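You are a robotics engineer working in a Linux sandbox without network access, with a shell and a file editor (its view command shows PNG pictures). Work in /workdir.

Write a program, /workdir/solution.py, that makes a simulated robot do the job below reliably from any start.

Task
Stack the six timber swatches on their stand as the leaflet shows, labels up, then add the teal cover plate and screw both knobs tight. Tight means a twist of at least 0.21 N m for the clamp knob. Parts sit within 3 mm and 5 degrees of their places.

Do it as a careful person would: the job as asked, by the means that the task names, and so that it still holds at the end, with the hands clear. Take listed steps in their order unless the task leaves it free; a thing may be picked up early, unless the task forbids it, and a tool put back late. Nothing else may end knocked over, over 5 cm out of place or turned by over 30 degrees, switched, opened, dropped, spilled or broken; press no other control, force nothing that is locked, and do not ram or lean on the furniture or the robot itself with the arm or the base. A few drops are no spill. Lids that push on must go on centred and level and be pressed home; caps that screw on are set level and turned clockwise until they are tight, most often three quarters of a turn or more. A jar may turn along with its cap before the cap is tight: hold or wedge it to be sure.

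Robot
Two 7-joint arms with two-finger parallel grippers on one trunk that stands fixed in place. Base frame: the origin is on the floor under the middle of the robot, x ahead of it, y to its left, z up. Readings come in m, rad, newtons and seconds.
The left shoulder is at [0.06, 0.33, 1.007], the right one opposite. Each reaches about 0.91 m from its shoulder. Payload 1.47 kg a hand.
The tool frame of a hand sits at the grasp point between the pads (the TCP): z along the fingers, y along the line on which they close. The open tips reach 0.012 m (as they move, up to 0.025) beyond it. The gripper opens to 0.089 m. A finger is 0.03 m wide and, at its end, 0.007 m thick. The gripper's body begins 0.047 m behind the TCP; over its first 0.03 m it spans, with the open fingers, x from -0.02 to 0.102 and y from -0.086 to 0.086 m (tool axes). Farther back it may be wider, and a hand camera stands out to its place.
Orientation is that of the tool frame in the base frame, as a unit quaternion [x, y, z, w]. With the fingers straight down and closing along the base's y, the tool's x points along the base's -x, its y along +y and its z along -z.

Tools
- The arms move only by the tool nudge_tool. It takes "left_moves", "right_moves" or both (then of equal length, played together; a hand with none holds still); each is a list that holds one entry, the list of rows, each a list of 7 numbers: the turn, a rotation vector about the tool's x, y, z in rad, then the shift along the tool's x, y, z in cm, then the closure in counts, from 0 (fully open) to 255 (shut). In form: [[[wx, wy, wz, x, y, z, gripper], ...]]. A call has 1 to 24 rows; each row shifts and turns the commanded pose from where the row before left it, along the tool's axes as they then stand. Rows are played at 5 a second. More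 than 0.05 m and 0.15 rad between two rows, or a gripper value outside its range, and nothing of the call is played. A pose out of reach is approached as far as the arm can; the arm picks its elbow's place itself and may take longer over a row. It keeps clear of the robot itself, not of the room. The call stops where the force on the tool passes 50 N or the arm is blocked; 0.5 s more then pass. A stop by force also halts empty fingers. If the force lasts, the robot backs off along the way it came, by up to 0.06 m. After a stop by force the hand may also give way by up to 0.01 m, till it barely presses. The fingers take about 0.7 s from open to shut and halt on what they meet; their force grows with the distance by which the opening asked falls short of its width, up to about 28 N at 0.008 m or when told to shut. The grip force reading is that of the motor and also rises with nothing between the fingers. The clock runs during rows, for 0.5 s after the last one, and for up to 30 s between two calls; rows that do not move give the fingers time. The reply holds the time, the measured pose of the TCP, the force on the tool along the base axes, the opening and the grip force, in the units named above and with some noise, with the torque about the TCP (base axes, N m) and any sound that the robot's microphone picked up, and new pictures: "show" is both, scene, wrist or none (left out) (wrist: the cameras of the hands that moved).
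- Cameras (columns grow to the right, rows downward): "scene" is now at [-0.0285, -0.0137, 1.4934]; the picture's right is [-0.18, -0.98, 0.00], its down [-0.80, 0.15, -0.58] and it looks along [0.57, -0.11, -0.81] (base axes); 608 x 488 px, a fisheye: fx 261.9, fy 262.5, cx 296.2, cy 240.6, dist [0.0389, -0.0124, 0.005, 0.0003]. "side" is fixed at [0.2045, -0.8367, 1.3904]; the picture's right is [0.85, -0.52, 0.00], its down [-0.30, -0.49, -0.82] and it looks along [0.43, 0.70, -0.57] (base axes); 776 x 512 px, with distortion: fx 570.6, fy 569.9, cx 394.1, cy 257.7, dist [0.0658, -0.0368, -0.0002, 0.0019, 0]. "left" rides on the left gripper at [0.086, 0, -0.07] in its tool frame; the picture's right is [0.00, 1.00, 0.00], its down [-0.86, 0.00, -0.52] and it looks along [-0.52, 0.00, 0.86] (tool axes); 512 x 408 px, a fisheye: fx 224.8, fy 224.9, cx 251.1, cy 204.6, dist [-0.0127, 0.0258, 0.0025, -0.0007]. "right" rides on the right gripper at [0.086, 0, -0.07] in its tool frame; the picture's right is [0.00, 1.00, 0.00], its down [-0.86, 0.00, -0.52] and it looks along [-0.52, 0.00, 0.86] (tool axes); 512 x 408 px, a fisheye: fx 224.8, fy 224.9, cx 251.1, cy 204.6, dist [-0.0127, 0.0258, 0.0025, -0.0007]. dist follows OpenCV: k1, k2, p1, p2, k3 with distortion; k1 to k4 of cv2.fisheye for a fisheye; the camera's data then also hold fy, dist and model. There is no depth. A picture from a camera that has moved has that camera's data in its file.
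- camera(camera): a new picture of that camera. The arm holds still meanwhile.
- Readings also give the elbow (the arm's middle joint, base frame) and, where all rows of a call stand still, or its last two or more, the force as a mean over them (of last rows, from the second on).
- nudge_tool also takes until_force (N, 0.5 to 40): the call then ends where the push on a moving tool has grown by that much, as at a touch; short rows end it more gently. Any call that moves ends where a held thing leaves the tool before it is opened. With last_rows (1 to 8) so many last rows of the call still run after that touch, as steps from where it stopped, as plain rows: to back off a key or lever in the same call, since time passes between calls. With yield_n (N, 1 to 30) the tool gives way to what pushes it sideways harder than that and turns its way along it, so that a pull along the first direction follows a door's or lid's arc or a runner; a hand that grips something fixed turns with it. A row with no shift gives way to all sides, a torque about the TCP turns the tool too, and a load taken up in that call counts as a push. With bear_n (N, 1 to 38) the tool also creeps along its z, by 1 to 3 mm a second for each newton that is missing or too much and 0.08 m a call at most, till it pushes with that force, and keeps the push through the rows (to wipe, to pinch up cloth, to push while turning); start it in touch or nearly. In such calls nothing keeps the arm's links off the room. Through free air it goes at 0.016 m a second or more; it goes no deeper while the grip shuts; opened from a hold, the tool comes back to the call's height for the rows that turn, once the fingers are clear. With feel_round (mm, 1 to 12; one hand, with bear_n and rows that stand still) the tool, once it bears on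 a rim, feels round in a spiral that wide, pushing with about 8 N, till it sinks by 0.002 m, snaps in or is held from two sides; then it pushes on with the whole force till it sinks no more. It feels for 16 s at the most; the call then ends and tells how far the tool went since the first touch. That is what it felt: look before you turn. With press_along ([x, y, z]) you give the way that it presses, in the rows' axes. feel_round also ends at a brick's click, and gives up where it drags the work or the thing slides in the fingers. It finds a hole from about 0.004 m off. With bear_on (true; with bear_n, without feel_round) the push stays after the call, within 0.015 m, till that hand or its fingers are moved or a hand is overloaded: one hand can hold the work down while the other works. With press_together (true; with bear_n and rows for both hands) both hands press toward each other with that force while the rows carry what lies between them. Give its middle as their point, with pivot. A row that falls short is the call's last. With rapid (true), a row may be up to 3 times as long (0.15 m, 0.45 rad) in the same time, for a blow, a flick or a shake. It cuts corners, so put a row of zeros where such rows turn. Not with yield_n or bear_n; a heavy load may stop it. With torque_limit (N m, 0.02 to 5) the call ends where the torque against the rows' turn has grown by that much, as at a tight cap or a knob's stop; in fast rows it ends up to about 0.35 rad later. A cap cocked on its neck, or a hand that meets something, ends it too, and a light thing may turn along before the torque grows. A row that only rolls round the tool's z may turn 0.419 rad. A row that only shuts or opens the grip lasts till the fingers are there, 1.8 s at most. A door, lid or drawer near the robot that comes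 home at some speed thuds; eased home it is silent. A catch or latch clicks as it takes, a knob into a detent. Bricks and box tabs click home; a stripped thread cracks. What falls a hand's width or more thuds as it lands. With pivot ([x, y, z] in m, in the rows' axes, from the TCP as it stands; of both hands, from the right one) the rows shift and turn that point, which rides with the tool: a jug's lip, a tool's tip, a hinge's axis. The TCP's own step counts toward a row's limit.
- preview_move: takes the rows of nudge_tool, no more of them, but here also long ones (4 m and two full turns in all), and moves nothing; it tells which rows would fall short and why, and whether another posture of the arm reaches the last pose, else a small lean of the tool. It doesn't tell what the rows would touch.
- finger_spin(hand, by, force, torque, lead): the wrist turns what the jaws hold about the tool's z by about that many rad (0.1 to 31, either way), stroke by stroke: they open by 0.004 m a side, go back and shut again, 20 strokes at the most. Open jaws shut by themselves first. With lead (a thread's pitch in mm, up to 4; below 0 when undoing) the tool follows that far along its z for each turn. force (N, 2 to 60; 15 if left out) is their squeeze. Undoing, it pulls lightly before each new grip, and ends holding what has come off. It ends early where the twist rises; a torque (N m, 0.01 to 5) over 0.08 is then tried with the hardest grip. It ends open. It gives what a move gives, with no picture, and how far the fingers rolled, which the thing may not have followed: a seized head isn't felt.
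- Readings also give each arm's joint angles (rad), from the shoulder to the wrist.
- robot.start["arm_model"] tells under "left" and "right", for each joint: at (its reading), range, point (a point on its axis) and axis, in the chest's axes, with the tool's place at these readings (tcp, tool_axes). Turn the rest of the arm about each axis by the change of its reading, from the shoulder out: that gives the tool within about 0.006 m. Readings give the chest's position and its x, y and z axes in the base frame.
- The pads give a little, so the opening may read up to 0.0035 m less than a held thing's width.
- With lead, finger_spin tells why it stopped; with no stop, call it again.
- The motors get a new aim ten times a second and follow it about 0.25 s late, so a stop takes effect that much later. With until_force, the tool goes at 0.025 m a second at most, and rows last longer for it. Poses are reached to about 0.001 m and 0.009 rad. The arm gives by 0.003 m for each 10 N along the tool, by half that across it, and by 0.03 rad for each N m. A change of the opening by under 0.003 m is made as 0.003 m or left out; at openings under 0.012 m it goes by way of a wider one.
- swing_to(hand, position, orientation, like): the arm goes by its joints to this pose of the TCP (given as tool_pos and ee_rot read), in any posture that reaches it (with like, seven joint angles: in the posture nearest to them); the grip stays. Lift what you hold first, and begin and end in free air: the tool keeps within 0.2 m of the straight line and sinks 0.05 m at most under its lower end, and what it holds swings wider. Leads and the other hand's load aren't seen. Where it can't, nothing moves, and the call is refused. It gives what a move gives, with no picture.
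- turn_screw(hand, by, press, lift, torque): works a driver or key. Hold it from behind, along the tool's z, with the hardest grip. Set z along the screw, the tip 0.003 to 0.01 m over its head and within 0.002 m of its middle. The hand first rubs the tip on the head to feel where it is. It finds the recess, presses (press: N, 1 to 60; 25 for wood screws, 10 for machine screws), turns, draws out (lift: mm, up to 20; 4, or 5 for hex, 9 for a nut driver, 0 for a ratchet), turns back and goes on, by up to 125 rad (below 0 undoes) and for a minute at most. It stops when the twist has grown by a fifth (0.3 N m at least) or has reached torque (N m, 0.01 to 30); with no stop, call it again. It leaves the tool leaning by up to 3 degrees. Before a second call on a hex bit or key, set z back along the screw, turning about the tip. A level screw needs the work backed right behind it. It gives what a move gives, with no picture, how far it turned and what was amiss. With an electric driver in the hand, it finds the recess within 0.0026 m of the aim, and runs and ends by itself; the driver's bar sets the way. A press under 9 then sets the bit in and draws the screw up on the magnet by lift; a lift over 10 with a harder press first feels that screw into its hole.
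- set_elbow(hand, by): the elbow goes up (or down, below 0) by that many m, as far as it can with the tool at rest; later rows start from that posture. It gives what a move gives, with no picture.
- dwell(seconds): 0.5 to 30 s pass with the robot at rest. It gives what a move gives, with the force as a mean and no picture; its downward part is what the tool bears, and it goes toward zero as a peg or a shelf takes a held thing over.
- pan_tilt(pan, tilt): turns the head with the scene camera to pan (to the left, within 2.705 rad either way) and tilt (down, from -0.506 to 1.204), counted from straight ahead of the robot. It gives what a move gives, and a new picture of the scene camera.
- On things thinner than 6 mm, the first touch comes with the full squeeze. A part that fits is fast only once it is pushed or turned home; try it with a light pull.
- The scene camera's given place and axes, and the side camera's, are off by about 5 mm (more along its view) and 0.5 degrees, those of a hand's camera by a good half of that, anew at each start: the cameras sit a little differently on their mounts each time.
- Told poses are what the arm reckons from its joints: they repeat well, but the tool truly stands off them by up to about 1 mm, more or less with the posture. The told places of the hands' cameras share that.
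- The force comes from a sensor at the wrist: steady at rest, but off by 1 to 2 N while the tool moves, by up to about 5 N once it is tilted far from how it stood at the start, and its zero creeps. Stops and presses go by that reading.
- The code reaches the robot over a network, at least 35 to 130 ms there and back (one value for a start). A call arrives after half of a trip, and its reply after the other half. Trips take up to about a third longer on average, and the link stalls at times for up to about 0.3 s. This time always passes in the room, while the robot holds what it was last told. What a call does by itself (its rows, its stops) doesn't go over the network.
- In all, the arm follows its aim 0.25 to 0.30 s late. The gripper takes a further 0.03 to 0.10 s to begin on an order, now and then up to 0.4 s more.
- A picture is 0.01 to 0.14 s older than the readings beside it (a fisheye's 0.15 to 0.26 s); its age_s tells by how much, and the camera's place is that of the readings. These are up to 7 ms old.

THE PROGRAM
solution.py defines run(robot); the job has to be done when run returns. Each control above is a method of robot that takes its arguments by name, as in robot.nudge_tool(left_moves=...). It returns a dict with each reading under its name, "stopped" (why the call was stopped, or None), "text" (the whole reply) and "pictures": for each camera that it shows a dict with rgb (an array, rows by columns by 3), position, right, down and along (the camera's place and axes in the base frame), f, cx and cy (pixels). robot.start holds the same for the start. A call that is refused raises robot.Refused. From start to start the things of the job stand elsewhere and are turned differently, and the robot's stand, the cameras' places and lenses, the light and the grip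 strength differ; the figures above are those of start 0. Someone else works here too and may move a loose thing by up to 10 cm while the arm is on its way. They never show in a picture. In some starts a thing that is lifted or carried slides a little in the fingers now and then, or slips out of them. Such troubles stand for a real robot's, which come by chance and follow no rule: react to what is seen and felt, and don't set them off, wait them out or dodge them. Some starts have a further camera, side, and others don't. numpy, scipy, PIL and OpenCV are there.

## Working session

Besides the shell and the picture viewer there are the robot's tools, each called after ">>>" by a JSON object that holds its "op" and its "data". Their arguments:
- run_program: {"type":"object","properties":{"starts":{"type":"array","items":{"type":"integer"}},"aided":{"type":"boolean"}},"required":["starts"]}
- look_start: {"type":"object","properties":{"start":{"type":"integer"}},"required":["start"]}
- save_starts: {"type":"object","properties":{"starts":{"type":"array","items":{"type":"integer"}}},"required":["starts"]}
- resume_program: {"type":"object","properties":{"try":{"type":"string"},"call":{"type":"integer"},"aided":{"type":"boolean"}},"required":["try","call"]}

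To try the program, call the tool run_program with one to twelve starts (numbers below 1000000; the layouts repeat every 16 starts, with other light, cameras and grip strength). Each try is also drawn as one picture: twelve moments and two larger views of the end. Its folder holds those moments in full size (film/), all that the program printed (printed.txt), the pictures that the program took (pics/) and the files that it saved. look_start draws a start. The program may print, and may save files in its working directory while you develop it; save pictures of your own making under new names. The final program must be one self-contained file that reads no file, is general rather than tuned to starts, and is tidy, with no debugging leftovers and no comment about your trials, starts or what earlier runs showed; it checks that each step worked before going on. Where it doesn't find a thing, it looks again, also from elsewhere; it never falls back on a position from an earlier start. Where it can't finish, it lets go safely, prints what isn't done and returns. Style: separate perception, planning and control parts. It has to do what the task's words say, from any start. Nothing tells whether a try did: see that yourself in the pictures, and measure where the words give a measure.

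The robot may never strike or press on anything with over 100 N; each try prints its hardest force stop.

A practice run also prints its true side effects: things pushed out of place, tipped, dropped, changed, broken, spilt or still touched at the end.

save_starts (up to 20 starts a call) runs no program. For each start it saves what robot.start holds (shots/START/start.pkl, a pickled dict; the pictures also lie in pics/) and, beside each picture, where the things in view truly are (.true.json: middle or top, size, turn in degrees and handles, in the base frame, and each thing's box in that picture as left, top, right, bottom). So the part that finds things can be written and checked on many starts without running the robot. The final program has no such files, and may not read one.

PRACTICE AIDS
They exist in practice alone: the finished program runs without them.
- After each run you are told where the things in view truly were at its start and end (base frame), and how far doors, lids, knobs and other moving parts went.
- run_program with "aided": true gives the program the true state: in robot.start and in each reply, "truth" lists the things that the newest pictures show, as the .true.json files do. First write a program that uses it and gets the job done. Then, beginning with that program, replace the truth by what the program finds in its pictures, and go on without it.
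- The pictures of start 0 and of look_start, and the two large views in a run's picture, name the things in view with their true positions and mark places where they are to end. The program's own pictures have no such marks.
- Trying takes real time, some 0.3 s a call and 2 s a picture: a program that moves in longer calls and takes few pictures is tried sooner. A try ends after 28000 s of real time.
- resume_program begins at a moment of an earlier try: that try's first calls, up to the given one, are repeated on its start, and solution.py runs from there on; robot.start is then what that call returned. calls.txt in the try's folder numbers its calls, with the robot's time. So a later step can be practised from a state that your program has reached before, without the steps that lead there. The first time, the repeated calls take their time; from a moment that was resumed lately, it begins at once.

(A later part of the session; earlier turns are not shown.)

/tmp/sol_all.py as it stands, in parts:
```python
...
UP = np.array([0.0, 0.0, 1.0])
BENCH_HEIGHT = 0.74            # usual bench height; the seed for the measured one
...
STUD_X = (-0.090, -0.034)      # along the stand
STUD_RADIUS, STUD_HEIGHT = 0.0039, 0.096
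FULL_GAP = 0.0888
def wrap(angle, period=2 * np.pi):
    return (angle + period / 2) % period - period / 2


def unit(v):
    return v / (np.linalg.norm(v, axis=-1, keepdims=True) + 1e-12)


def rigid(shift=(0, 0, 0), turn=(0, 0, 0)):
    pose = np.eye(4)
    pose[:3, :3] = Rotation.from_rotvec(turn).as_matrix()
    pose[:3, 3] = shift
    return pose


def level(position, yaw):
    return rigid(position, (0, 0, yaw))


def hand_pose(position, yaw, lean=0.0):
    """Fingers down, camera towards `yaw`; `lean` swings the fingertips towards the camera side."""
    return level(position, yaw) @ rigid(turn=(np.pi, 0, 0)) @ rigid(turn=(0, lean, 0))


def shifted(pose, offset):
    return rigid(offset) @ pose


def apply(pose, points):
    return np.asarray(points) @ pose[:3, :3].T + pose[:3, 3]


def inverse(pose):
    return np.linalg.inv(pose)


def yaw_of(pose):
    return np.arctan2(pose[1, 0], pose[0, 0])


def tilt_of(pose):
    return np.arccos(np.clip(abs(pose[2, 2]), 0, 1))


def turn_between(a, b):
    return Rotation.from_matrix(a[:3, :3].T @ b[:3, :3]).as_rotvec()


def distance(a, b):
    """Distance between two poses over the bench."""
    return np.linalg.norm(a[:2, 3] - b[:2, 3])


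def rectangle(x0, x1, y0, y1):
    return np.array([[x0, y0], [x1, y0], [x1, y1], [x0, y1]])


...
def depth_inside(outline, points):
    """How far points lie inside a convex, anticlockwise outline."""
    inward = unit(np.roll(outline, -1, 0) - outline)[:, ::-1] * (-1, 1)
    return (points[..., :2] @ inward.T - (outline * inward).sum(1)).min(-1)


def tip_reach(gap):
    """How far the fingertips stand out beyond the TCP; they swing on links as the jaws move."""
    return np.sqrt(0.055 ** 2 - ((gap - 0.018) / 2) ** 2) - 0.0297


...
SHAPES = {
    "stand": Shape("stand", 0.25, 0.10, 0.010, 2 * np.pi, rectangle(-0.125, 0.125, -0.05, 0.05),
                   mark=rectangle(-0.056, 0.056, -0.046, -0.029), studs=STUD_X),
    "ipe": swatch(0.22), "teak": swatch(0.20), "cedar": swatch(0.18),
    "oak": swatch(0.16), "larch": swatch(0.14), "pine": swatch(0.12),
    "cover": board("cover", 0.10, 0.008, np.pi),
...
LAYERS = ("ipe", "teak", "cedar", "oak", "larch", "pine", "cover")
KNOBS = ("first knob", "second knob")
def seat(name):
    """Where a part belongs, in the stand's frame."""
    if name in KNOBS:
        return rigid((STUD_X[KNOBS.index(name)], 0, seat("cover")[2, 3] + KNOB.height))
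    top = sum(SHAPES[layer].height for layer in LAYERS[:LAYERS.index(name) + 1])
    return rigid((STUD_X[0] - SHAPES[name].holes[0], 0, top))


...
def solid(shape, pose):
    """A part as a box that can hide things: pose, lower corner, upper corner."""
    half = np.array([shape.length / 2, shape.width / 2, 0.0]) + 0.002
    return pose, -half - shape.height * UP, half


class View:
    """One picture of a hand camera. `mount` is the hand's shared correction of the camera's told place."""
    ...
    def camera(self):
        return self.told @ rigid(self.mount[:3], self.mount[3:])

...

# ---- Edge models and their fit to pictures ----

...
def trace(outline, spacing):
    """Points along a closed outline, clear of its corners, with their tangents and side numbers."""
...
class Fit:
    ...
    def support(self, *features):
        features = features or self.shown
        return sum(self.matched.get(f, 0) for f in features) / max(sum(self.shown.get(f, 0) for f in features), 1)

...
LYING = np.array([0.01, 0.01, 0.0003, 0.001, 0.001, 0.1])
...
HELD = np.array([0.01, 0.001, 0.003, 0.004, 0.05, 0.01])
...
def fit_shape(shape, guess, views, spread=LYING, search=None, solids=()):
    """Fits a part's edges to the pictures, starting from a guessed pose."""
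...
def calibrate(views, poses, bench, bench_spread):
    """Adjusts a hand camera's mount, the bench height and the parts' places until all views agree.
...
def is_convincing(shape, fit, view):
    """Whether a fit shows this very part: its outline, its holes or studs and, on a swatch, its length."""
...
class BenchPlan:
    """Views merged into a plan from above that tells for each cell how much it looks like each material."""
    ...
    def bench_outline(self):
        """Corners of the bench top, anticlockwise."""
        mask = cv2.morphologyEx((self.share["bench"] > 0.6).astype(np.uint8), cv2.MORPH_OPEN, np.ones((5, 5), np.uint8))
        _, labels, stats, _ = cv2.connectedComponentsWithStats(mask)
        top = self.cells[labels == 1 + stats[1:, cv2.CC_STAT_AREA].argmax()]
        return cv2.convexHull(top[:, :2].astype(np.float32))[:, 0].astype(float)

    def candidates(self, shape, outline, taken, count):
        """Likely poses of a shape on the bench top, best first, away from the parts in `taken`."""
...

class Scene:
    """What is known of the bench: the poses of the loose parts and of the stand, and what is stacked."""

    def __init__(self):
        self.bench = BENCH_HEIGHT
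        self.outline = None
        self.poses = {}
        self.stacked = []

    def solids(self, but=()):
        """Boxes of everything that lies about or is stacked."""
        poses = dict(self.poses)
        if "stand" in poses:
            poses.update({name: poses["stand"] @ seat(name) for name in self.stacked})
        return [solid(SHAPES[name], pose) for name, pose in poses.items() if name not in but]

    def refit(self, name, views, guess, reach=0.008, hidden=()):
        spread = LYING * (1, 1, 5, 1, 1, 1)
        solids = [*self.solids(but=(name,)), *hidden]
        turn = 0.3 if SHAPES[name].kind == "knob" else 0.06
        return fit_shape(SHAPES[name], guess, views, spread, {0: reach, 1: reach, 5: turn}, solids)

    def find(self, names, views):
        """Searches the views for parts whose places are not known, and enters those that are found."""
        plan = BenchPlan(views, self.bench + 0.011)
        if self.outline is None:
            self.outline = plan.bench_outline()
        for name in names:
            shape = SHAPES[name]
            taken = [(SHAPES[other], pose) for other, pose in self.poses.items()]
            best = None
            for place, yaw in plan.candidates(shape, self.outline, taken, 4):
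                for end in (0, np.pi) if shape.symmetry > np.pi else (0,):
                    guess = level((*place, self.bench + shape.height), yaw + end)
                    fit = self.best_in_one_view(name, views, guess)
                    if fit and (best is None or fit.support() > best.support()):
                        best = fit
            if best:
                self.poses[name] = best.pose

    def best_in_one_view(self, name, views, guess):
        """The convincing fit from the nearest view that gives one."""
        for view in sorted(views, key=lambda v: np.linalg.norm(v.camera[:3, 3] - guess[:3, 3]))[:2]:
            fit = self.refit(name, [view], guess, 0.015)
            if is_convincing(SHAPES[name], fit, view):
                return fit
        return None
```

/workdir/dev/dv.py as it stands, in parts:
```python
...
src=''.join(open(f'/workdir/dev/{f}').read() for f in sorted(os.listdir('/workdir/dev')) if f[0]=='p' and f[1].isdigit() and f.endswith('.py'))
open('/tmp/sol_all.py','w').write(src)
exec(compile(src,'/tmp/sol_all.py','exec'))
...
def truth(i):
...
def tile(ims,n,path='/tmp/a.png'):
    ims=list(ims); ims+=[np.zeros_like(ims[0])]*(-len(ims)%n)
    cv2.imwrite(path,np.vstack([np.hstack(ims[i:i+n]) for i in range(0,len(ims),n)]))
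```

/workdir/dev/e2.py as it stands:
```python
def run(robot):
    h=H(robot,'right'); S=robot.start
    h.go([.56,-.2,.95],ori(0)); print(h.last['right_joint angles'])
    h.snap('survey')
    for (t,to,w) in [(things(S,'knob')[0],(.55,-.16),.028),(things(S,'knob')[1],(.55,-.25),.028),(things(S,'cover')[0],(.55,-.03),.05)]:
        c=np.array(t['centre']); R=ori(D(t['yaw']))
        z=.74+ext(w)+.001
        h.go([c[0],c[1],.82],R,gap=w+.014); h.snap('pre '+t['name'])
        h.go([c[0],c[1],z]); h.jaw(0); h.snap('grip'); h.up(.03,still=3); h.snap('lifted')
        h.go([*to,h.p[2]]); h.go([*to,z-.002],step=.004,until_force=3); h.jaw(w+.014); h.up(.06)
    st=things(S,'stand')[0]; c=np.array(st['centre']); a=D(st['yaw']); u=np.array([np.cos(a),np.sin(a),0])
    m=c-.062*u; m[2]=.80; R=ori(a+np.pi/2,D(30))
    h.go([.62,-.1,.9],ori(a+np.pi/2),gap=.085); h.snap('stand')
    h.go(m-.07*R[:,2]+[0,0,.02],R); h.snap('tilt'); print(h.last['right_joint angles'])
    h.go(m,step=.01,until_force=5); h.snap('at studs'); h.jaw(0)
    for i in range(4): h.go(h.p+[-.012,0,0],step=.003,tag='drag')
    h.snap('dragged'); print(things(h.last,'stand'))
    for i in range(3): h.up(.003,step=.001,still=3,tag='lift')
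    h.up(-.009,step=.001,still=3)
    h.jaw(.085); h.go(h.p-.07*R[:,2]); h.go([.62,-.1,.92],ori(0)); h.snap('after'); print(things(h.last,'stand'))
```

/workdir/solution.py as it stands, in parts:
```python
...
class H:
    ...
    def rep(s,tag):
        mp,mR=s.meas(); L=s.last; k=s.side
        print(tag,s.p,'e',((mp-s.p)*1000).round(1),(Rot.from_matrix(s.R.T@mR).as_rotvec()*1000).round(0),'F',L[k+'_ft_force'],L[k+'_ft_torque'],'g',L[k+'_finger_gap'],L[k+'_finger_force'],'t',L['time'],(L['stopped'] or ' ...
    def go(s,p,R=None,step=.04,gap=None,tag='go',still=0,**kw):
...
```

View /tmp/a.png

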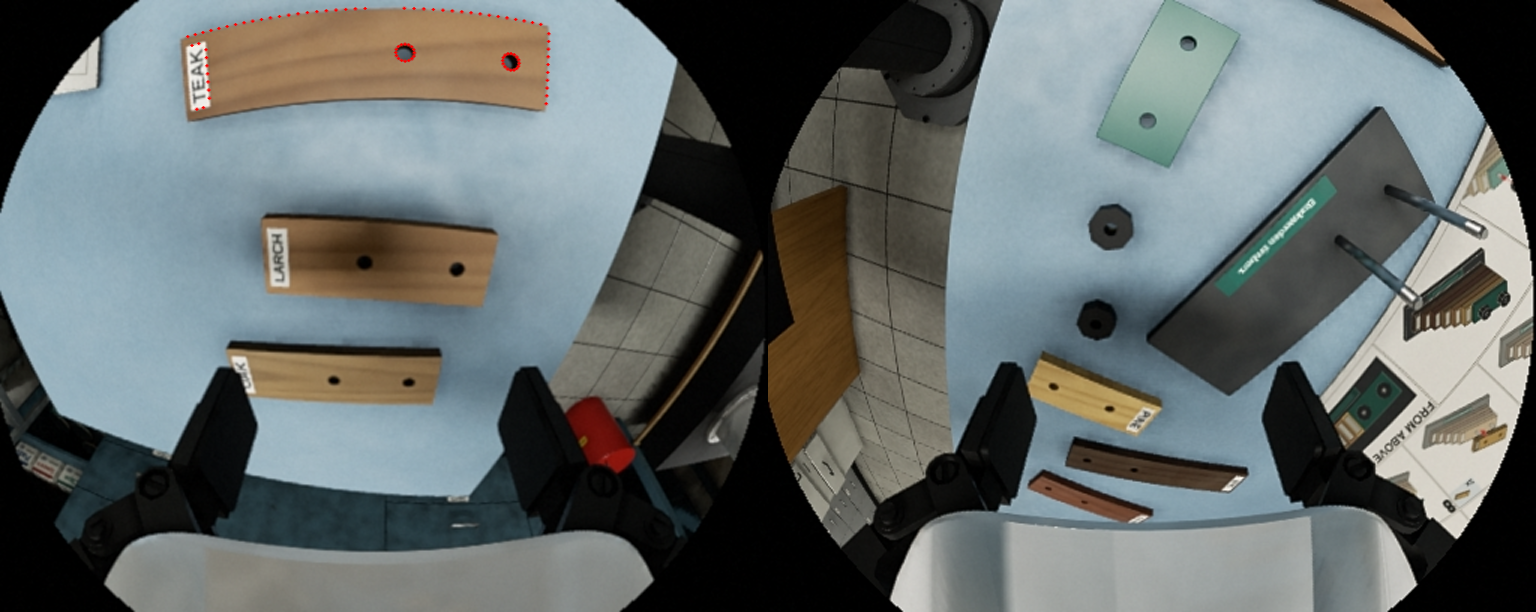

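```bash
cd /workdir/dev; sed -i 's/^    shows_label.dbg = .*$/& #dbg/' p3_find.py; sed -i 's/^    calibrate.dbg = .*$/& #dbg/' p2_calib.py
python - <<'E'
s=open('p3_find.py').read()
a=s.index('class Scene:')
new='''class Scene:
    """What is known of the bench: the poses of the stand and the loose parts, and what is on the studs."""

    def __init__(self):
        self.bench = BENCH_HEIGHT
        self.outline = None
        self.poses = {}
        self.stacked = []

    def missing(self):
        return [name for name in SHAPES if name not in self.poses and name not in self.stacked]

    def solids(self, but=()):
        """Boxes of everything that lies about or is stacked."""
        poses = dict(self.poses)
        if "stand" in poses:
            poses.update({name: poses["stand"] @ seat(name) for name in self.stacked})
        return [solid(SHAPES[name], pose) for name, pose in poses.items() if name not in but]

    def refit(self, name, views, guess, reach=0.008, hidden=()):
        spread = LYING * (1, 1, 5, 1, 1, 1)
        solids = [*self.solids(but=(name,)), *hidden]
        turn = 0.3 if SHAPES[name].kind == "knob" else 0.06
        return fit_shape(SHAPES[name], guess, views, spread, {0: reach, 1: reach, 5: turn}, solids)

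    def confirm(self, name, view, hidden=()):
        """Measures a part anew; false where the view does not show it near its known place."""
        fit = self.refit(name, [view], self.poses[name], hidden=hidden)
        if not is_convincing(SHAPES[name], fit, view):
            note("unconfirmed", name, show(fit)) #dbg
            return False
        note("confirm", name, diff(self.poses[name], fit.pose), show(fit), truth_diff(name, fit.pose)) #dbg
        self.poses[name] = fit.pose
        return True

    def forget_moved(self, view):
        """Drops the parts whose known places the view shows well, but without them."""
        for name, pose in list(self.poses.items()):
            if np.linalg.norm(view.camera[:3, 3] - pose[:3, 3]) < 0.35:
                fit = self.refit(name, [view], pose, 0.004)
                if fit.count() >= (24 if name in KNOBS else 50) and fit.support() < 0.5:
                    note("forget", name, show(fit)) #dbg
                    del self.poses[name]

    def find_missing(self, views):
        """Searches the views for the parts whose places are not known, and enters those that are found."""
        plan = BenchPlan(views, self.bench + 0.011)
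        if self.outline is None:
            self.outline = plan.bench_outline()
        for name in self.missing():
            shape = SHAPES[name]
            taken = [(SHAPES[other], pose) for other, pose in self.poses.items()]
            fits = [self.convincing_fit(name, views, level((*place, self.bench + shape.height), yaw + end))
                    for place, yaw in plan.candidates(shape, self.outline, taken, 4)
                    for end in ((0, np.pi) if shape.symmetry > np.pi else (0,))]
            if any(fits):
                self.poses[name] = max(filter(None, fits), key=Fit.support).pose
                note("found", name, self.poses[name][:3, 3], truth_diff(name, self.poses[name])) #dbg

    def convincing_fit(self, name, views, guess):
        """The fit from the nearest view that gives a convincing one."""
        for view in sorted(views, key=lambda v: np.linalg.norm(v.camera[:3, 3] - guess[:3, 3]))[:2]:
            fit = self.refit(name, [view], guess, 0.015)
            if is_convincing(SHAPES[name], fit, view):
                return fit
        return None


'''
open('p3_find.py','w').write(s[:a]+new)
E
cat > p4_plan.py <<'E'
# ======================================================================================
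# Planning
# ======================================================================================

SHOULDERS = {"left": np.array([0.06, 0.33, 1.007]), "right": np.array([0.06, -0.33, 1.007])}
ARM_LENGTH, WRIST_OFFSET, HAND_LENGTH = 0.649, 0.076, 0.247
SPARE_REACH = 0.012            # stretch that every planned pose leaves to the arm
MAX_ROLL = 2.5                 # of the hand, either way from pointing its camera away from the shoulder
LEANS = np.radians([0, 12, 24, 36])
FINGER_HALF_WIDTH = 0.015
FINGER_LIFT = 0.0018           # of the shut fingertips over the foot of what they hold
JAW_PLAY = 0.014               # how much wider than a part the jaws open around it
HOVER = 0.08                   # height over a grip from which the hand looks at the part


def spare_reach(side, tools):
    """How much stretch the arm has left at tool poses of shape (..., 4, 4)."""
    wrist = tools[..., :3, 3] - HAND_LENGTH * tools[..., :3, 2] - SHOULDERS[side]
    along = (wrist * tools[..., :3, 2]).sum(-1)
    across = np.sqrt((wrist ** 2).sum(-1) - along ** 2)
    return ARM_LENGTH - np.hypot(along, across - WRIST_OFFSET)


def heading(side, tools):
    """Direction from the shoulder to the tool."""
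    return np.arctan2(tools[..., 1, 3] - SHOULDERS[side][1], tools[..., 0, 3] - SHOULDERS[side][0])


def roll(side, tools):
    """The hand's turn from pointing its camera away from the shoulder; the last joint follows it."""
    return wrap(np.arctan2(tools[..., 0, 1], -tools[..., 1, 1]) - heading(side, tools))


def reachable(side, tools):
    """Whether the arm reaches these poses and the hovering places above them."""
    spare = np.minimum(spare_reach(side, tools), spare_reach(side, shifted(tools, HOVER * UP)))
    return (spare > SPARE_REACH) & (np.abs(roll(side, tools)) < MAX_ROLL)


def path(side, start, end, step, start_roll=None):
    """Evenly spaced tool poses on the straight way to `end`; the hand never rolls across its joint's stop."""
    start_roll = roll(side, start) if start_roll is None else start_roll
    swing = heading(side, end) + roll(side, end) - heading(side, start) - start_roll
    rest = turn_between(level((0, 0, 0), swing) @ start, end)
    shift = end[:3, 3] - start[:3, 3]
    count = max(1, int(np.ceil(max(np.linalg.norm(shift) / step, (abs(swing) + np.linalg.norm(rest)) / 0.14))))
    turned = shifted(start, -start[:3, 3])
    return np.array([level(start[:3, 3] + share * shift, share * swing) @ turned @ rigid(turn=share * rest)
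                     for share in np.arange(1, count + 1) / count])


# ---- Room for the hand ----

def hand_points(gap):
    """Points on the outside of the fingers and of the gripper's body, in the tool frame."""
    tip = tip_reach(gap)
    fingers = [(x, side * (gap / 2 + y), tip - back) for x in (-FINGER_HALF_WIDTH, 0, FINGER_HALF_WIDTH) for side in (-1, 1)
               for y, back in ((0, 0), (0.007, 0), (0.012, 0.02), (0.03, 0.045))]
    body = [(x, y, z) for z, rear in ((-0.047, -0.02), (-0.077, -0.045))
            for x in np.linspace(rear, 0.102, 6) for y in np.linspace(-1, 1, 7) * (gap / 2 + 0.045)]
    return np.array(fingers + body)


def part_points(shape):
    """Points around the foot of a part, in its frame."""
    rim = np.vstack([trace(shape.outline, 0.02)[0][:, :2], shape.outline])
    return np.column_stack([rim, np.full(len(rim), -shape.height)])


def carried(poses, points):
    """Points as they lie at each of the poses: shape (..., points, 3)."""
    return points @ np.swapaxes(poses[..., :3, :3], -1, -2) + poses[..., None, :3, 3]


def clearance(points, solids):
    """The least distance from each set of points, of shape (..., points, 3), to any of the boxes."""
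    least = np.full(points.shape[:-2], 1.0)
    for pose, low, high in solids:
        local = apply(inverse(pose), points)
        least = np.minimum(least, np.linalg.norm(local - np.clip(local, low, high), axis=-1).min(-1))
    return least


def stand_solids(stand):
    """The stand with all the room that its finished stack takes."""
    return [solid(SHAPES["stand"], stand), *(solid(SHAPES[name], stand @ seat(name)) for name in LAYERS + KNOBS)]


def obstacles(scene, but=()):
    """Everything on the bench, the studs included."""
    studs = [(scene.poses["stand"], np.array([STUD_X[0] - 0.005, -0.005, 0]), np.array([STUD_X[1] + 0.005, 0.005, STUD_HEIGHT]))
             ] if "stand" in scene.poses else []
    return scene.solids(but) + studs


def crossing_height(side, start, end, points, bench, solids):
    """The lowest TCP height at which the hand and its load, given as points, pass well over everything."""
    way = carried(np.concatenate([[start], path(side, start, end, 0.02)]), points)
    over_tcp = way - np.linspace(start[2, 3], end[2, 3], len(way))[:, None, None] * UP
    lowest = bench + 0.03 - over_tcp[..., 2].min()
    for height in lowest + np.arange(0, 0.14, 0.01):
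        if clearance(over_tcp + height * UP, solids).min() > 0.014:
            break
    return height


# ---- Grips, given as tool poses in the part's frame ----

def grip_at(shape, x, yaw, lean):
    """A grip across a part, with the lowest corner of the fingertips just above its foot."""
    tips = (x, 0, FINGER_LIFT + FINGER_HALF_WIDTH * np.sin(lean) - shape.height)
    return hand_pose(tips, yaw, lean) @ rigid((0, 0, -tip_reach(shape.width)))


def turns(shape):
    """The turns that leave a part looking the same."""
    return np.arange(0, 2 * np.pi - 0.01, shape.symmetry)


def stacking_grips(name):
    """Upright grips with which a part goes down the studs; the gripper's body must pass them."""
    shape = SHAPES[name]
    studs_stand_out = STUD_HEIGHT - seat(name)[2, 3] > 0.055
    x = max(0.0, shape.holes[-1] + 0.037) if studs_stand_out else 0.0
    return [level((0, 0, 0), turn) @ grip_at(shape, x, 0, 0) for turn in turns(shape)]


def moving_grips(name):
    """All grips that serve to move a part over the bench, the surest first."""
    shape = SHAPES[name]
    offsets = [x for x in (0, -0.025, 0.025, -0.05, 0.05, -0.075, 0.075) if abs(x) < max(shape.length / 2 - 0.02, 0.001)]
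    yaws = np.arange(0, 2 * np.pi - 0.01, min(shape.symmetry, np.pi))
    options = sorted(((x, lean) for x in offsets for lean in LEANS), key=lambda o: abs(o[0]) + 0.08 * o[1])
    return [grip_at(shape, x, yaw, lean) for x, lean in options for yaw in yaws]


def grip_room(side, name, tools, solids):
    """Free room around the open hand at each grip pose; nothing where the arm does not reach."""
    points = hand_points(SHAPES[name].width + JAW_PLAY)
    return reachable(side, tools) * clearance(carried(tools, points), solids)


def plan_stacking_grip(scene, name):
    """The grip with which the right hand can take a part straight to the studs, if there is one."""
    grips = np.array(stacking_grips(name))
    tools = scene.poses[name] @ grips
    room = grip_room("right", name, tools, obstacles(scene, but=(name,)))
    merit = np.minimum(room, 0.01) - 0.001 * np.abs(roll("right", tools))
    return grips[np.argmax(merit + (room > 0.002))] if room.max() > 0.002 else None


def plan_move(scene, name, stands):
    """How to bring a part to a free spot where the right hand can take it upright: (hand, grip, spot) or None.

    `stands` are the poses that the stand has or is going to pass through.
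    """
    shape, pose = SHAPES[name], scene.poses[name]
    others = obstacles(scene, but=(name,))
    reserved = others + [box for stand in stands for box in stand_solids(stand)]
    yaws = yaw_of(pose) + (np.radians(np.arange(-180, 180, 15)) if name in LAYERS else np.zeros(1))
    spots = np.array([level((0, 0, scene.bench + shape.height), yaw) for yaw in yaws])
    grid = np.array([rigid((x, y, 0)) for x in np.arange(0.42, 0.8, 0.0125) for y in np.arange(-0.6, 0.35, 0.0125)])
    spots = (grid[:, None] @ spots).reshape(-1, 4, 4)
    final = spots[:, None] @ np.array(stacking_grips(name))
    foot = carried(spots, part_points(shape))
    on_bench = depth_inside(scene.outline, foot).min(-1)
    keep = (on_bench > 0.012) & (spare_reach("right", shifted(final[:, 0], HOVER * UP)) > SPARE_REACH + 0.008)
    spots, final = spots[keep], final[keep]
    room = np.minimum(clearance(foot[keep], reserved), on_bench[keep])
    spots, final, room = spots[room > 0.004], final[room > 0.004], room[room > 0.004]
    room = np.minimum(room, grip_room("right", name, final, reserved).max(-1))
    effort = np.linalg.norm(spots[:, :2, 3] - pose[:2, 3], axis=1) + 0.04 * np.abs(wrap(np.arctan2(spots[:, 1, 0], spots[:, 0, 0]) - yaw_of(pose)))
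    for least_room in (0.005, 0.001):
        for grip in moving_grips(name):
            for side in ("right", "left"):
                if grip_room(side, name, pose @ grip, others) > least_room:
                    usable = np.minimum(room, grip_room(side, name, spots @ grip, others))
                    if len(usable) and usable.max() > least_room + 0.003:
                        merit = np.minimum(usable, 0.018) - 0.03 * effort + (usable > least_room + 0.003)
                        return side, grip, spots[merit.argmax()]
    return None


# ---- Moving the stand ----

def building_reach(stand):
    """Spare reach of the upright right hand at the worst of the places where it builds the stack."""
    tools = [stand @ hand_pose((x, 0, STUD_HEIGHT + 0.045), 0) for x in (STUD_X[0], 0.01)]
    return spare_reach("right", np.array(tools)).min()


def dragged(stand, direction, length, swivel):
    """The stand's poses, a centimetre apart, while it is drawn by its inner stud.

    The stud is off the middle, so the stand trails round it; `swivel` is 1 if the jaws let it turn freely.
    """
    poses, gyration = [stand], 0.07
    for _ in range(round(length / 0.01)):
        stud = apply(poses[-1], (STUD_X[1], 0, 0))
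        lever = stud - poses[-1][:3, 3]
        turn = swivel * np.cross(lever, 0.01 * direction)[2] / (gyration ** 2 + lever @ lever)
        poses.append(level(stud + 0.01 * direction, yaw_of(poses[-1]) + turn) @ rigid((-STUD_X[1], 0, 0)))
    return poses


def in_the_way(scene, stands):
    """The loose parts that the stand would come too close to at any of these poses."""
    plates = [solid(SHAPES["stand"], stand) for stand in stands]
    return [name for name, pose in scene.poses.items()
            if name != "stand" and clearance(apply(pose, part_points(SHAPES[name])), plates) < 0.005]


def plan_drag(scene):
    """The shift of the inner stud that brings the stand within reach, and the poses that it may pass through."""
    stand, plans = scene.poses["stand"], []
    for bearing in np.radians(np.arange(150, 241, 10)):
        direction = np.array([np.cos(bearing), np.sin(bearing), 0.0])
        reaches = [building_reach(pose) for pose in dragged(stand, direction, 0.25, 0.6)]
        if max(reaches) > SPARE_REACH + 0.012:
            length = 0.01 * np.argmax(np.array(reaches) > SPARE_REACH + 0.012)
            swept = [pose for swivel in (0.2, 1.0) for pose in dragged(stand, direction, length, swivel)[1:]]
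            hindrance = sum(0.03 if name in KNOBS or name == "cover" else 0.08 for name in in_the_way(scene, swept))
            plans.append((length + hindrance, length * direction, swept))
    return min(plans, key=lambda plan: plan[0])[1:]


def stud_grip(scene):
    """The tool pose that holds the inner stud from the robot's side, above anything that is stacked."""
    stand = scene.poses["stand"]
    stack = seat(scene.stacked[-1])[2, 3] if scene.stacked else 0.0
    place = apply(stand, (STUD_X[1], 0, max(STUD_HEIGHT - 0.022, stack + 0.034)))
    return hand_pose(place, wrap(yaw_of(stand) + np.pi / 2, np.pi), np.radians(30))


def plan_return(stand, home):
    """A leaning grip across the stack (in the stand's frame) and the pose nearest to home that it can bring it to."""
    grip = hand_pose((0.022, 0, 0.014), np.pi, np.radians(30)) @ rigid((0, 0, -tip_reach(0.05)))
    turn = wrap(yaw_of(home) - yaw_of(stand))
    for share in np.linspace(1, 0, 21):
        goal = level(stand[:3, 3] + share * (home[:3, 3] - stand[:3, 3]), yaw_of(stand) + turn)
        if spare_reach("right", goal @ grip) > SPARE_REACH / 2:
            break
    return grip, goal


E
cat > p5_control.py <<'E'
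# ======================================================================================
# Control
# ======================================================================================

class Arm:
    """One arm with its gripper and hand camera. Moves start from the measured pose."""

    def __init__(self, robot, side):
        self.robot, self.side = robot, side
        self.reading = robot.start
        self.mount = np.zeros(6)
        self.opening = FULL_GAP        # as asked for

    def read(self, key):
        return self.reading[f"{self.side}_{key}"]

    @property
    def pose(self):
        return rigid(self.read("tool_pos"), Rotation.from_quat(self.read("ee_rot")).as_rotvec())

    @property
    def gap(self):
        return self.read("finger_gap")

    def play(self, rows, **options):
        """Plays rows of a turn and a shift in cm; false if the call was stopped."""
        closure = 255 * (1 - self.opening / FULL_GAP)
        rows = [[*map(float, row), closure] for row in rows]
        for first in range(0, len(rows), 24):
            self.reading = self.robot.nudge_tool(**{f"{self.side}_moves": [rows[first:first + 24]]}, **options)
            if self.reading["stopped"]:
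                return False
        return True

    def move(self, target, step=0.035, **options):
        """Goes straight to a pose, `step` metres a row; false if it was stopped on the way."""
        start = self.pose
        joint = self.read("joint angles")[6] * (1 if self.side == "left" else -1)
        poses = [start, *path(self.side, start, target, step, joint + wrap(roll(self.side, start) - joint))]
        done = self.play([(*turn_between(a, b), *100 * (inverse(a) @ b)[:3, 3]) for a, b in zip(poses, poses[1:])], **options)
        trace_move(self, target, options) #dbg
        return done

    def rise(self, height, **options):
        return self.move(shifted(self.pose, height * UP), **options)

    def settle(self, target):
        """Goes to a pose and corrects what the arm misses it by."""
        for _ in range(4):
            self.move(target)
            if np.linalg.norm((self.pose - target)[:3, 3]) < 0.0004 and np.linalg.norm(turn_between(self.pose, target)) < 0.004:
                return

    def jaws(self, opening):
        self.opening = min(opening, FULL_GAP)
        self.play([np.zeros(6)])

    def look(self):
        """A picture taken at rest."""
        self.play([np.zeros(6)], show="wrist")
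        view = View(self.reading["pictures"][self.side], self.pose, self.gap, self.mount)
        keep_view(self, view) #dbg
        return view


E
cat > p6_job.py <<'E'
# ======================================================================================
# The job
# ======================================================================================

ATTEMPTS = 6
PARKED = {"left": hand_pose((0.42, 0.40, 1.02), 0), "right": hand_pose((0.42, -0.42, 1.02), 0)}
SURVEY = [(side, hand_pose((0.56, y, 0.96), 0, np.radians(25))) for side, y in (("left", 0.16), ("right", -0.42), ("right", -0.13))]
CLOSER_LOOKS = [(side, hand_pose((0.62, y, 0.92), yaw, np.radians(15))) for yaw in (0.0, 0.9, -0.9)
                for side, y in (("right", -0.25), ("right", -0.05), ("right", -0.48), ("left", 0.08), ("left", 0.28))]
CALIBRATION = {"right": [hand_pose((0.66, -0.16, 0.90), yaw) for yaw in np.radians([110, 0, -110])],
               "left": [hand_pose((0.68, 0.20, 0.89), yaw) for yaw in np.radians([80, -80])]}


class Unfinished(Exception):
    """The job cannot go on."""


class Slipped(Exception):
    """The hand has lost what it held."""


@dataclass
class Load:
    """A part in a hand, with its pose in the tool frame."""
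    name: str
    pose: np.ndarray


class Job:
    def __init__(self, robot):
        self.arms = {side: Arm(robot, side) for side in SHOULDERS}
        self.right = self.arms["right"]
        self.active = None             # the arm that is out over the bench
        self.load = None
        self.scene = Scene()
        self.home = None               # where the stand stood before it was drawn closer

    # ---- Getting about ----

    def travel(self, arm, target):
        """Takes a hand over everything to a pose in free air; the other hand makes room first."""
        if self.active not in (None, arm):
            self.park()
        self.active = arm
        points = hand_points(max(arm.gap, arm.opening))
        if self.load:
            points = np.vstack([points, apply(self.load.pose, part_points(SHAPES[self.load.name]))])
            height = crossing_height(arm.side, arm.pose, target, points, self.scene.bench, obstacles(self.scene))
        else:
            height = self.scene.bench + STUD_HEIGHT + 0.05
        ends = [shifted(pose, max(height - pose[2, 3], 0) * UP) for pose in (arm.pose, target)]
        stops = [*ends, target] if distance(arm.pose, target) > 0.012 or np.linalg.norm(turn_between(arm.pose, target)) > 0.1 else [target]
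        for stop in stops:
            if np.abs(stop - arm.pose).max() > 0.003:
                arrived = arm.move(stop)
                self.check_load(arm)
                if not arrived:
                    raise Unfinished(f"the {arm.side} arm was stopped: {arm.reading['stopped']}")

    def park(self):
        if self.active:
            self.travel(self.active, PARKED[self.active.side])
            self.active = None

    def look_from(self, side, pose):
        arm = self.arms[side]
        arm.opening = FULL_GAP
        self.travel(arm, pose)
        return arm.look()

    # ---- Finding things ----

    def survey(self):
        """Finds the parts, and calibrates both hand cameras and the bench height on them."""
        self.right.move(PARKED["right"])
        views = {"left": [], "right": []}
        for side, pose in SURVEY:
            views[side].append(self.look_from(side, pose))
            if side == "left" or len(views[side]) == 2:
                views[side] += [self.look_from(side, pose) for pose in CALIBRATION[side]]
        self.scene.find_missing(views["left"][:1] + views["right"][:2])
        if self.scene.missing():
            self.scene.find_missing(views["left"][1:] + views["right"][2:])
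        for side, spread in (("right", 0.002), ("left", 0.0003)):
            self.scene.bench = calibrate(views[side], self.scene.poses, self.scene.bench, spread)
            note("calibrated", side, self.arms[side].mount * 1000, self.scene.bench, np.median(np.abs(calibrate.dbg[1])), len(calibrate.dbg[2])) #dbg

    def locate(self, name):
        """Makes sure that a part's place is known, looking from ever other places if it is not."""
        for side, pose in [*SURVEY[::-1], *CLOSER_LOOKS]:
            if name in self.scene.poses:
                return
            self.update(self.look_from(side, pose))
        if name not in self.scene.poses:
            raise Unfinished(f"the {name} is nowhere to be seen")

    def update(self, view):
        self.scene.forget_moved(view)
        if self.scene.missing():
            self.scene.find_missing([view])

    def recognise(self, name, view):
        """Measures a part from close by; false if it is not where it was, in which case the view is searched."""
        before = self.scene.poses[name]
        if not self.scene.confirm(name, view):
            del self.scene.poses[name]
        self.update(view)
        return name in self.scene.poses and distance(before, self.scene.poses[name]) < 0.012 and \
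            abs(wrap(yaw_of(before) - yaw_of(self.scene.poses[name]), SHAPES[name].symmetry)) < 0.4

    # ---- Taking and putting down ----

    def check_load(self, arm):
        if self.load and arm.gap < SHAPES[self.load.name].width - 0.008:
            note("SLIPPED", self.load.name, arm.gap) #dbg
            self.load = None
            arm.rise(0.03)
            arm.jaws(FULL_GAP)
            raise Slipped

    def pick(self, arm, name, grip):
        """Takes a part with the given grip; false if it has to be planned anew."""
        shape, scene = SHAPES[name], self.scene
        arm.opening = FULL_GAP
        self.travel(arm, shifted(scene.poses[name] @ grip, HOVER * UP))
        if not self.recognise(name, arm.look()):
            return False
        arm.opening = shape.width + JAW_PLAY
        arm.move(shifted(scene.poses[name] @ grip, 0.025 * UP))
        target = scene.poses[name] @ grip
        arm.move(target, step=0.005, until_force=4)
        if arm.pose[2, 3] > target[2, 3] + 0.003:
            arm.rise(HOVER)
            return False
        arm.settle(target)
        arm.jaws(0.0)
        if abs(arm.gap - shape.width) > 0.004:
            arm.jaws(max(arm.gap, shape.width) + JAW_PLAY)
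            arm.rise(HOVER)
            return False
        lying = inverse(arm.pose) @ scene.poses.pop(name)
        centred = inverse(grip)
        centred[[0, 2], 3] = lying[[0, 2], 3]
        self.load = Load(name, centred)
        arm.rise(0.03, step=0.015)
        self.check_load(arm)
        return True

    def measure_load(self, arm, view):
        """Finds how the held part sits between the fingers now."""
        self.check_load(arm)
        shape = SHAPES[self.load.name]
        fit = fit_shape(shape, view.tool @ self.load.pose, [view], HELD, {0: 0.006, 2: 0.003, 4: 0.06})
        note("held", self.load.name, diff(view.tool @ self.load.pose, fit.pose), show(fit)) #dbg
        if fit.support() > 0.6:
            self.load.pose = inverse(view.tool) @ fit.pose

    def put_down(self, arm, spot):
        shape = SHAPES[self.load.name]
        self.travel(arm, shifted(spot @ inverse(self.load.pose), 0.03 * UP))
        self.measure_load(arm, arm.look())
        target = spot @ inverse(self.load.pose)
        arm.move(shifted(target, 0.01 * UP))
        arm.move(shifted(target, -0.004 * UP), step=0.003, until_force=3)
        self.check_load(arm)
        left = arm.pose @ self.load.pose
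        self.scene.poses[self.load.name] = level((*left[:2, 3], spot[2, 3]), yaw_of(left))
        self.load = None
        arm.jaws(shape.width + JAW_PLAY)
        arm.rise(0.05)

    def move_aside(self, name, stands):
        """One attempt to bring a part to a spot that is clear of these stand poses and good to take it from."""
        plan = plan_move(self.scene, name, stands)
        if plan is None:
            raise Unfinished(f"there is no way to get at the {name}")
        side, grip, spot = plan
        note("move", name, side, "lean", np.degrees(tilt_of(grip)), "x", grip[0, 3], "to", spot[:2, 3], np.degrees(yaw_of(spot))) #dbg
        if self.pick(self.arms[side], name, grip):
            self.put_down(self.arms[side], spot)

    def fetch(self, name):
        """Gets a part into the right hand, gripped as it goes onto the studs."""
        for _ in range(2 * ATTEMPTS):
            self.locate("stand")
            self.locate(name)
            grip = plan_stacking_grip(self.scene, name)
            try:
                if grip is None:
                    self.move_aside(name, [self.scene.poses["stand"]])
                elif self.pick(self.right, name, grip):
                    return
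            except Slipped:
                pass
        raise Unfinished(f"the {name} could not be picked up")

    # ---- The stand ----

    def bring_stand_within_reach(self):
        """Draws the stand closer by its inner stud, after clearing its way."""
        scene, arm = self.scene, self.right
        for _ in range(4 * ATTEMPTS):
            self.locate("stand")
            if building_reach(scene.poses["stand"]) > SPARE_REACH:
                return
            shift, swept = plan_drag(scene)
            hindrances = in_the_way(scene, swept)
            note("drag", shift, hindrances, building_reach(scene.poses["stand"])) #dbg
            if hindrances:
                try:
                    self.move_aside(hindrances[0], swept)
                except Slipped:
                    for name in scene.missing():
                        self.locate(name)
                continue
            if not self.recognise("stand", self.look_from("right", stud_grip(scene) @ rigid((0, 0, -0.08)))):
                continue
            if in_the_way(scene, swept):
                continue
            if self.home is None:
                self.home = scene.poses["stand"]
            grip = stud_grip(scene)
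            arm.opening = 0.028
            arm.move(grip @ rigid((0, 0, -0.055)))
            if arm.move(grip, step=0.005, until_force=4):
                arm.jaws(0.0)
                arm.move(shifted(arm.pose, shift), step=0.005)
                arm.jaws(0.028)
                scene.poses["stand"] = dragged(scene.poses["stand"], unit(shift), np.linalg.norm(shift), 0.6)[-1]
            arm.move(arm.pose @ rigid((0, 0, -0.08)))
            arm.jaws(FULL_GAP)
            self.recognise("stand", arm.look())
        raise Unfinished("the stand could not be brought within reach")

    # ---- Stacking ----

    def over_studs(self, name):
        """The tool pose with the held part lined up just above the stud tips, and the way down to its seat."""
        tool = self.scene.poses["stand"] @ seat(name) @ inverse(self.load.pose)
        way_down = STUD_HEIGHT - seat(name)[2, 3] + SHAPES[name].height
        return shifted(tool, way_down * UP), way_down

    def stack(self, name):
        arm, scene, shape = self.right, self.scene, SHAPES[name]
        self.bring_stand_within_reach()
        self.fetch(name)
        if shape.kind != "swatch":
            options = [self.load.pose @ level((0, 0, 0), turn) for turn in turns(shape)]
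            self.load.pose = max(options, key=lambda pose: pose[0, 0])
        tips, way_down = self.over_studs(name)
        aside = -0.085 * scene.poses["stand"][:3, 1]
        self.travel(arm, shifted(tips, aside + 0.015 * UP))
        view = arm.look()
        self.measure_load(arm, view)
        held = [solid(shape, view.tool @ self.load.pose)]
        before = scene.poses["stand"] #dbg
        scene.confirm("stand", view, held)
        scene.poses["stand"] = before #dbg
        tips, way_down = self.over_studs(name)
        arm.move(shifted(tips, 0.012 * UP))
        for dx, dy in ((0, 0), (0, 0), (1, 0), (-1, 0), (0, 1), (0, -1)):
            self.measure_load(arm, arm.look())
            tips, way_down = self.over_studs(name)
            tips = tips @ rigid((0.001 * dx, 0.001 * dy, 0))
            arm.settle(shifted(tips, 0.004 * UP))
            arm.move(shifted(tips, -0.008 * UP), step=0.002, until_force=2.5)
            if arm.pose[2, 3] < tips[2, 3] - 0.005:
                break
            note("BLOCKED", name, (arm.pose[2, 3] - tips[2, 3]) * 1000) #dbg
            if name in KNOBS:
                return
            arm.rise(0.01)
        else:
            raise Unfinished(f"the {name} does not go onto the studs")
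        if name in KNOBS:
            return
        seated = shifted(tips, -way_down * UP)
        for _ in range(ATTEMPTS):
            arm.move(shifted(seated, -0.003 * UP), step=0.005, until_force=5)
            if arm.pose[2, 3] < seated[2, 3] + 0.002:
                break
        note("seated", name, (arm.pose[2, 3] - seated[2, 3]) * 1000) #dbg
        self.load = None
        scene.stacked.append(name)
        arm.jaws(shape.width + JAW_PLAY)
        arm.move(shifted(tips, 0.015 * UP))
        arm.jaws(FULL_GAP)
        view = arm.look()
        scene.confirm("stand", view)
        fit = scene.refit(name, [view], scene.poses["stand"] @ seat(name), 0.003, ) #dbg
        note("layer", name, diff(scene.poses["stand"] @ seat(name), fit.pose), show(fit)) #dbg


def run(robot):
    job = Job(robot)
    job = resume(job, robot) #dbg
    if not job.scene.poses:
        job.survey()
    checkpoint(job, "survey") #dbg
    job.bring_stand_within_reach()
    job.scene.confirm("stand", job.look_from("right", job.scene.poses["stand"] @ hand_pose((0, 0, STUD_HEIGHT + 0.04), 0)))
    checkpoint(job, "drawn") #dbg
    for name in LAYERS + KNOBS[:1]:
        if name not in job.scene.stacked:
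            job.stack(name)
            checkpoint(job, name) #dbg
E
cat > dbg.py <<'E'


# ---- development helpers ----
import pickle, os, sys
np.set_printoptions(precision=4, suppress=True, linewidth=220)
DBG = dict(truth={}, n=0, time=0.0, calls=0, verbose=False)
def note(*a):
    print('[%d %.0f]' % (DBG['calls'], DBG['time']), *[np.round(x, 4) if isinstance(x, (float, np.floating, np.ndarray)) else x for x in a], flush=True)
def show(f): return ' '.join('%s:%d/%.2f' % (k.replace(' end', 'E'), f.shown[k], f.support(k)) for k in sorted(map(str, f.shown)))
def diff(a, b):
    return 'd(%s|%s)' % (' '.join('%.1f' % v for v in 1000 * (inverse(a) @ b)[:3, 3]), ' '.join('%.0f' % v for v in 1000 * turn_between(a, b)))
def truth_diff(name, pose):
    key = 'swatch stand' if name == 'stand' else 'clamp' if name in KNOBS else name
    c = [t for t in DBG['truth'].get('all', []) if t['name'].startswith(key)]
    if not c: return ''
    t = min(c, key=lambda t: np.linalg.norm(np.array(t['centre'][:2]) - pose[:2, 3]))
    return 'T(%.1f %.1f %.1f)' % (*(1000 * (pose[:2, 3] - t['centre'][:2])), np.degrees(wrap(yaw_of(pose) - np.radians(t['yaw']) + (np.pi / 8 if name in KNOBS else 0), min(np.pi, SHAPES[name].symmetry))))
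def trace_move(arm, target, options):
    if DBG['verbose'] or (arm.reading['stopped'] and 'until_force' not in options):
        note('   ', arm.side[0], target[:3, 3], diff(target, arm.pose), 'F', arm.read('ft_force'), arm.read('ft_torque'), 'g', arm.gap, options or '', (arm.reading['stopped'] or '')[:200 if 'until_force' not in options else 18])
def keep_view(arm, view):
    if 'truth' in arm.reading: DBG['truth']['all'] = arm.reading['truth']
    job = DBG.get('job')
    if job is None: return
    with open('view_%04d.pkl' % DBG['calls'], 'wb') as f:
        pickle.dump(dict(pic=arm.reading['pictures'][arm.side], tool=view.tool, gap=view.gap, mount=arm.mount.copy(), side=arm.side, poses=dict(job.scene.poses), stacked=list(job.scene.stacked),
                         load=job.load and (job.load.name, job.load.pose.copy()), bench=job.scene.bench, outline=job.scene.outline, truth=arm.reading.get('truth')), f)
class Counting:
    def __init__(s, robot): s._r = robot; s.start = robot.start; s.Refused = robot.Refused
    def __getattr__(s, k):
        f = getattr(s._r, k)
        def call(*a, **kw):
            r = f(*a, **kw); DBG['calls'] += 1; DBG['time'] = r.get('time', DBG['time'])
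            for key in r:
                if 'sound' in key or 'hear' in key: note('SOUND', r[key])
            return r
        return call
def checkpoint(job, tag):
    note('== checkpoint', tag)
    st = dict(scene=job.scene.__dict__, home=job.home, load=job.load and (job.load.name, job.load.pose), active=job.active and job.active.side,
              arms={s: (a.mount, a.opening) for s, a in job.arms.items()}, calls=DBG['calls'])
    pickle.dump(st, open('cp_%s.pkl' % tag.replace(' ', '_'), 'wb'))
def resume(job, robot):
    DBG['job'] = job; DBG['verbose'] = VERBOSE
    c = Counting(robot)
    for a in job.arms.values(): a.robot = c
    if RESUME:
        st = pickle.load(open(RESUME, 'rb')); job.scene.__dict__.update(st['scene']); job.home = st['home']; job.load = st['load'] and Load(*st['load'])
        job.active = job.arms.get(st['active']); DBG['calls'] = st['calls']
        for s, (m, o) in st['arms'].items(): job.arms[s].mount[:] = m; job.arms[s].opening = o
    return job
E
cat > build.py <<'E'
"""build.py final | dev [verbose] [resume=path] [extra=file]"""
import sys, os, re
d='/workdir/dev/'
src=''.join(open(d+f).read() for f in sorted(os.listdir(d)) if re.match(r'p\d.*\.py$',f))
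if sys.argv[1]=='final':
    src=''.join(l for l in src.splitlines(True) if not l.rstrip().endswith('#dbg'))
else:
    o=dict(a.split('=') if '=' in a else (a,True) for a in sys.argv[2:])
    src+=open(d+'dbg.py').read()+'\nVERBOSE=%r\nRESUME=%r\n'%(bool(o.get('verbose')),o.get('resume'))
    if 'extra' in o: src+=open(d+o['extra']).read()
compile(src,'solution.py','exec'); open('/workdir/solution.py','w').write(src); print(len(src.splitlines()),'lines')
E
python - <<'E'
s=open('dv.py').read()
s=s.replace("open('/tmp/sol_all.py','w')","src+=open('/workdir/dev/dbg.py').read()\nopen('/tmp/sol_all.py','w')")
s+='''
def loadview(run,n):
    d=pickle.load(open(f'/workdir/runs/{run}/view_{n:04d}.pkl','rb'))
    v=View(d['pic'],d['tool'],d['gap'],d['mount']); sc=Scene(); sc.poses=d['poses']; sc.stacked=d['stacked']; sc.bench=d['bench']; sc.outline=d['outline']
    v.d=d; return v,sc
def viewnums(run): return sorted(int(f[-8:-4]) for f in glob.glob(f'/workdir/runs/{run}/view_*.pkl'))
'''
open('dv.py','w').write(s)
E
cat > t7.py <<'E'
from dv import *
import time
def draw(sc,swept=()):
    im=np.full((600,1200,3),255,np.uint8)
    P=lambda p: np.round(np.stack([(0.5-p[:,1])*1000,(1.0-p[:,0])*1000],1)).astype(np.int32)
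    cv2.polylines(im,[P(sc.outline)],True,(200,150,0),1)
    for T in swept: cv2.polylines(im,[P(apply(T,np.c_[SHAPES['stand'].outline,np.zeros(4)]))],True,(200,200,200),1)
    for n,T in sc.poses.items():
        o=SHAPES[n].outline; cv2.polylines(im,[P(apply(T,np.c_[o,np.zeros(len(o))]))],True,(0,0,0),2); cv2.putText(im,n[:5],tuple(P(T[None,:3,3])[0]),0,.5,(0,0,255))
    return im
ims=[]
for s in range(16):
    sc=Scene(); sc.poses=truth(s); sc.outline=rectangle(.515,.96,-.7,.475); t0=time.time(); out=[]
    shift,swept=plan_drag(sc); home=sc.poses['stand']
    for n in in_the_way(sc,swept):
        p=plan_move(sc,n,swept)
        if p is None: out.append(n+' NONE'); continue
        out.append('%s>%s%.0f'%(n[:3],p[0][0],np.degrees(tilt_of(p[1])))); sc.poses[n]=p[2]
    sc.poses['stand']=dragged(sc.poses['stand'],unit(shift),np.linalg.norm(shift),.6)[-1]
    ims.append(cv2.resize(draw(sc,swept),None,fx=.4,fy=.4,interpolation=cv2.INTER_AREA)); out.append('|')
    for n in LAYERS+KNOBS:
        if plan_stacking_grip(sc,n) is None:
            p=plan_move(sc,n,[sc.poses['stand']])
            if p is None: out.append(n+' NONE')
            else:
                out.append('%s>%s%.0f,%.0f(%.2f %.2f %.0f)'%(n[:3],p[0][0],np.degrees(tilt_of(p[1])),1000*apply(p[1],(0,0,.023))[0],*p[2][:2,3],np.degrees(yaw_of(p[2])))); sc.poses[n]=p[2]
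                assert plan_stacking_grip(sc,n) is not None
        del sc.poses[n]; sc.stacked.append(n)
    g,goal=plan_return(sc.poses['stand'],home)
    print(s,'%.1fs'%(time.time()-t0),shift[:2].round(3),' '.join(out),'ret %.0f'%(1000*distance(goal,home)))
tile(ims,4)
E
python t7.py
```

```text
0 11.9s [-0.049  0.009] sec>r0 cov>r0 | tea>r36,0(0.73 -0.41 -5) oak>l36,-25(0.58 -0.36 -71) lar>l36,-25(0.57 -0.35 -81) ret 0
1 10.1s [-0.05  0.  ] fir>r0 sec>r0 cov>r0 | ipe>r0,0(0.75 -0.41 1) tea>l0,0(0.60 0.12 -73) ced>r0,0(0.71 -0.51 9) oak>l0,0(0.62 0.09 22) lar>l12,0(0.61 0.10 -3) ret 0
2 7.9s [-0.079  0.014] sec>r0 cov>r0 | tea>l0,0(0.58 0.11 80) oak>l0,0(0.58 0.12 -71) lar>l0,0(0.61 0.10 22) ret 44
3 14.5s [-0.066 -0.024] sec>r0 cov>r0 | tea>r24,0(0.61 -0.33 -62) ced>r12,0(0.71 -0.51 1) oak>l36,0(0.60 -0.30 -67) lar>l24,0(0.58 -0.29 -67) ret 0
4 16.2s [-0.098 -0.017] fir>r0 sec>r0 cov>r0 | ipe>r12,0(0.75 -0.41 1) tea>l0,0(0.60 0.10 -64) oak>l0,0(0.62 0.09 8) lar>l0,0(0.61 0.10 6) pine NONE ret 0
5 20.5s [-0.11  0.  ] fir>r0 sec>r0 cov>r0 | tea>r24,0(0.57 -0.40 84) oak>r36,-50(0.62 -0.38 -19) lar>l12,0(0.56 -0.01 86) ret 0
6 8.0s [-0.07  0.  ] cov>r0 | tea>r12,0(0.70 -0.39 2) ced>r12,0(0.71 -0.53 12) oak>l0,0(0.57 0.06 87) lar>l0,0(0.61 0.10 12) ret 16
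7 10.8s [-0.056 -0.021] cov>r0 | tea>r24,0(0.72 -0.41 2) oak>r36,-50(0.75 -0.40 9) lar>l24,0(0.56 -0.26 -86) ret 8
8 5.2s [-0.049 -0.009] cov>r0 | tea>l0,0(0.60 0.12 -67) oak>l12,0(0.60 0.11 -67) lar>l0,0(0.61 0.10 13) ret 0
9 5.5s [-0.049  0.009] cov>r0 | tea>l0,0(0.60 0.11 -67) oak>l12,0(0.62 0.07 18) lar>l0,0(0.61 0.10 0) ret 0
10 10.1s [-0.047 -0.017] sec>r0 cov>r0 | tea>r12,0(0.72 -0.39 4) ced>r24,0(0.71 -0.51 -16) oak>l0,0(0.56 0.15 -90) lar>l0,0(0.62 0.09 -2) ret 0
11 13.2s [-0.075 -0.027] sec>r0 cov>r0 | tea>r24,0(0.58 -0.38 77) oak>l0,0(0.65 0.05 109) lar>l0,0(0.60 0.11 -54) pin>r36,-25(0.72 -0.35 3) ret 18
12 11.5s [-0.06  0.  ] sec>r0 cov>r0 | tea>l0,0(0.56 0.10 90) ced>r12,0(0.71 -0.51 -28) oak>l0,0(0.58 0.10 102) lar>l0,0(0.61 0.10 9) ret 13
13 8.2s [-0.06  0.  ] cov>r0 | tea>r12,0(0.66 -0.40 -7) oak>l0,0(0.56 0.15 87) lar>l0,0(0.61 0.10 -11) pin>r0,25(0.73 -0.33 16) ret 19
14 4.4s [-0.078 -0.045] | tea>r12,0(0.73 -0.36 30) ced>r0,0(0.71 -0.50 3) oak>l0,0(0.62 0.07 -5) lar>l0,0(0.61 0.10 -7) ret 16
15 8.8s [-0.08  0.  ] fir>r0 sec>r0 | tea>r12,0(0.68 -0.39 -6) ced>r12,0(0.71 -0.51 0) oak>l0,0(0.62 0.07 12) lar>l0,0(0.61 0.10 0) ret 0
```

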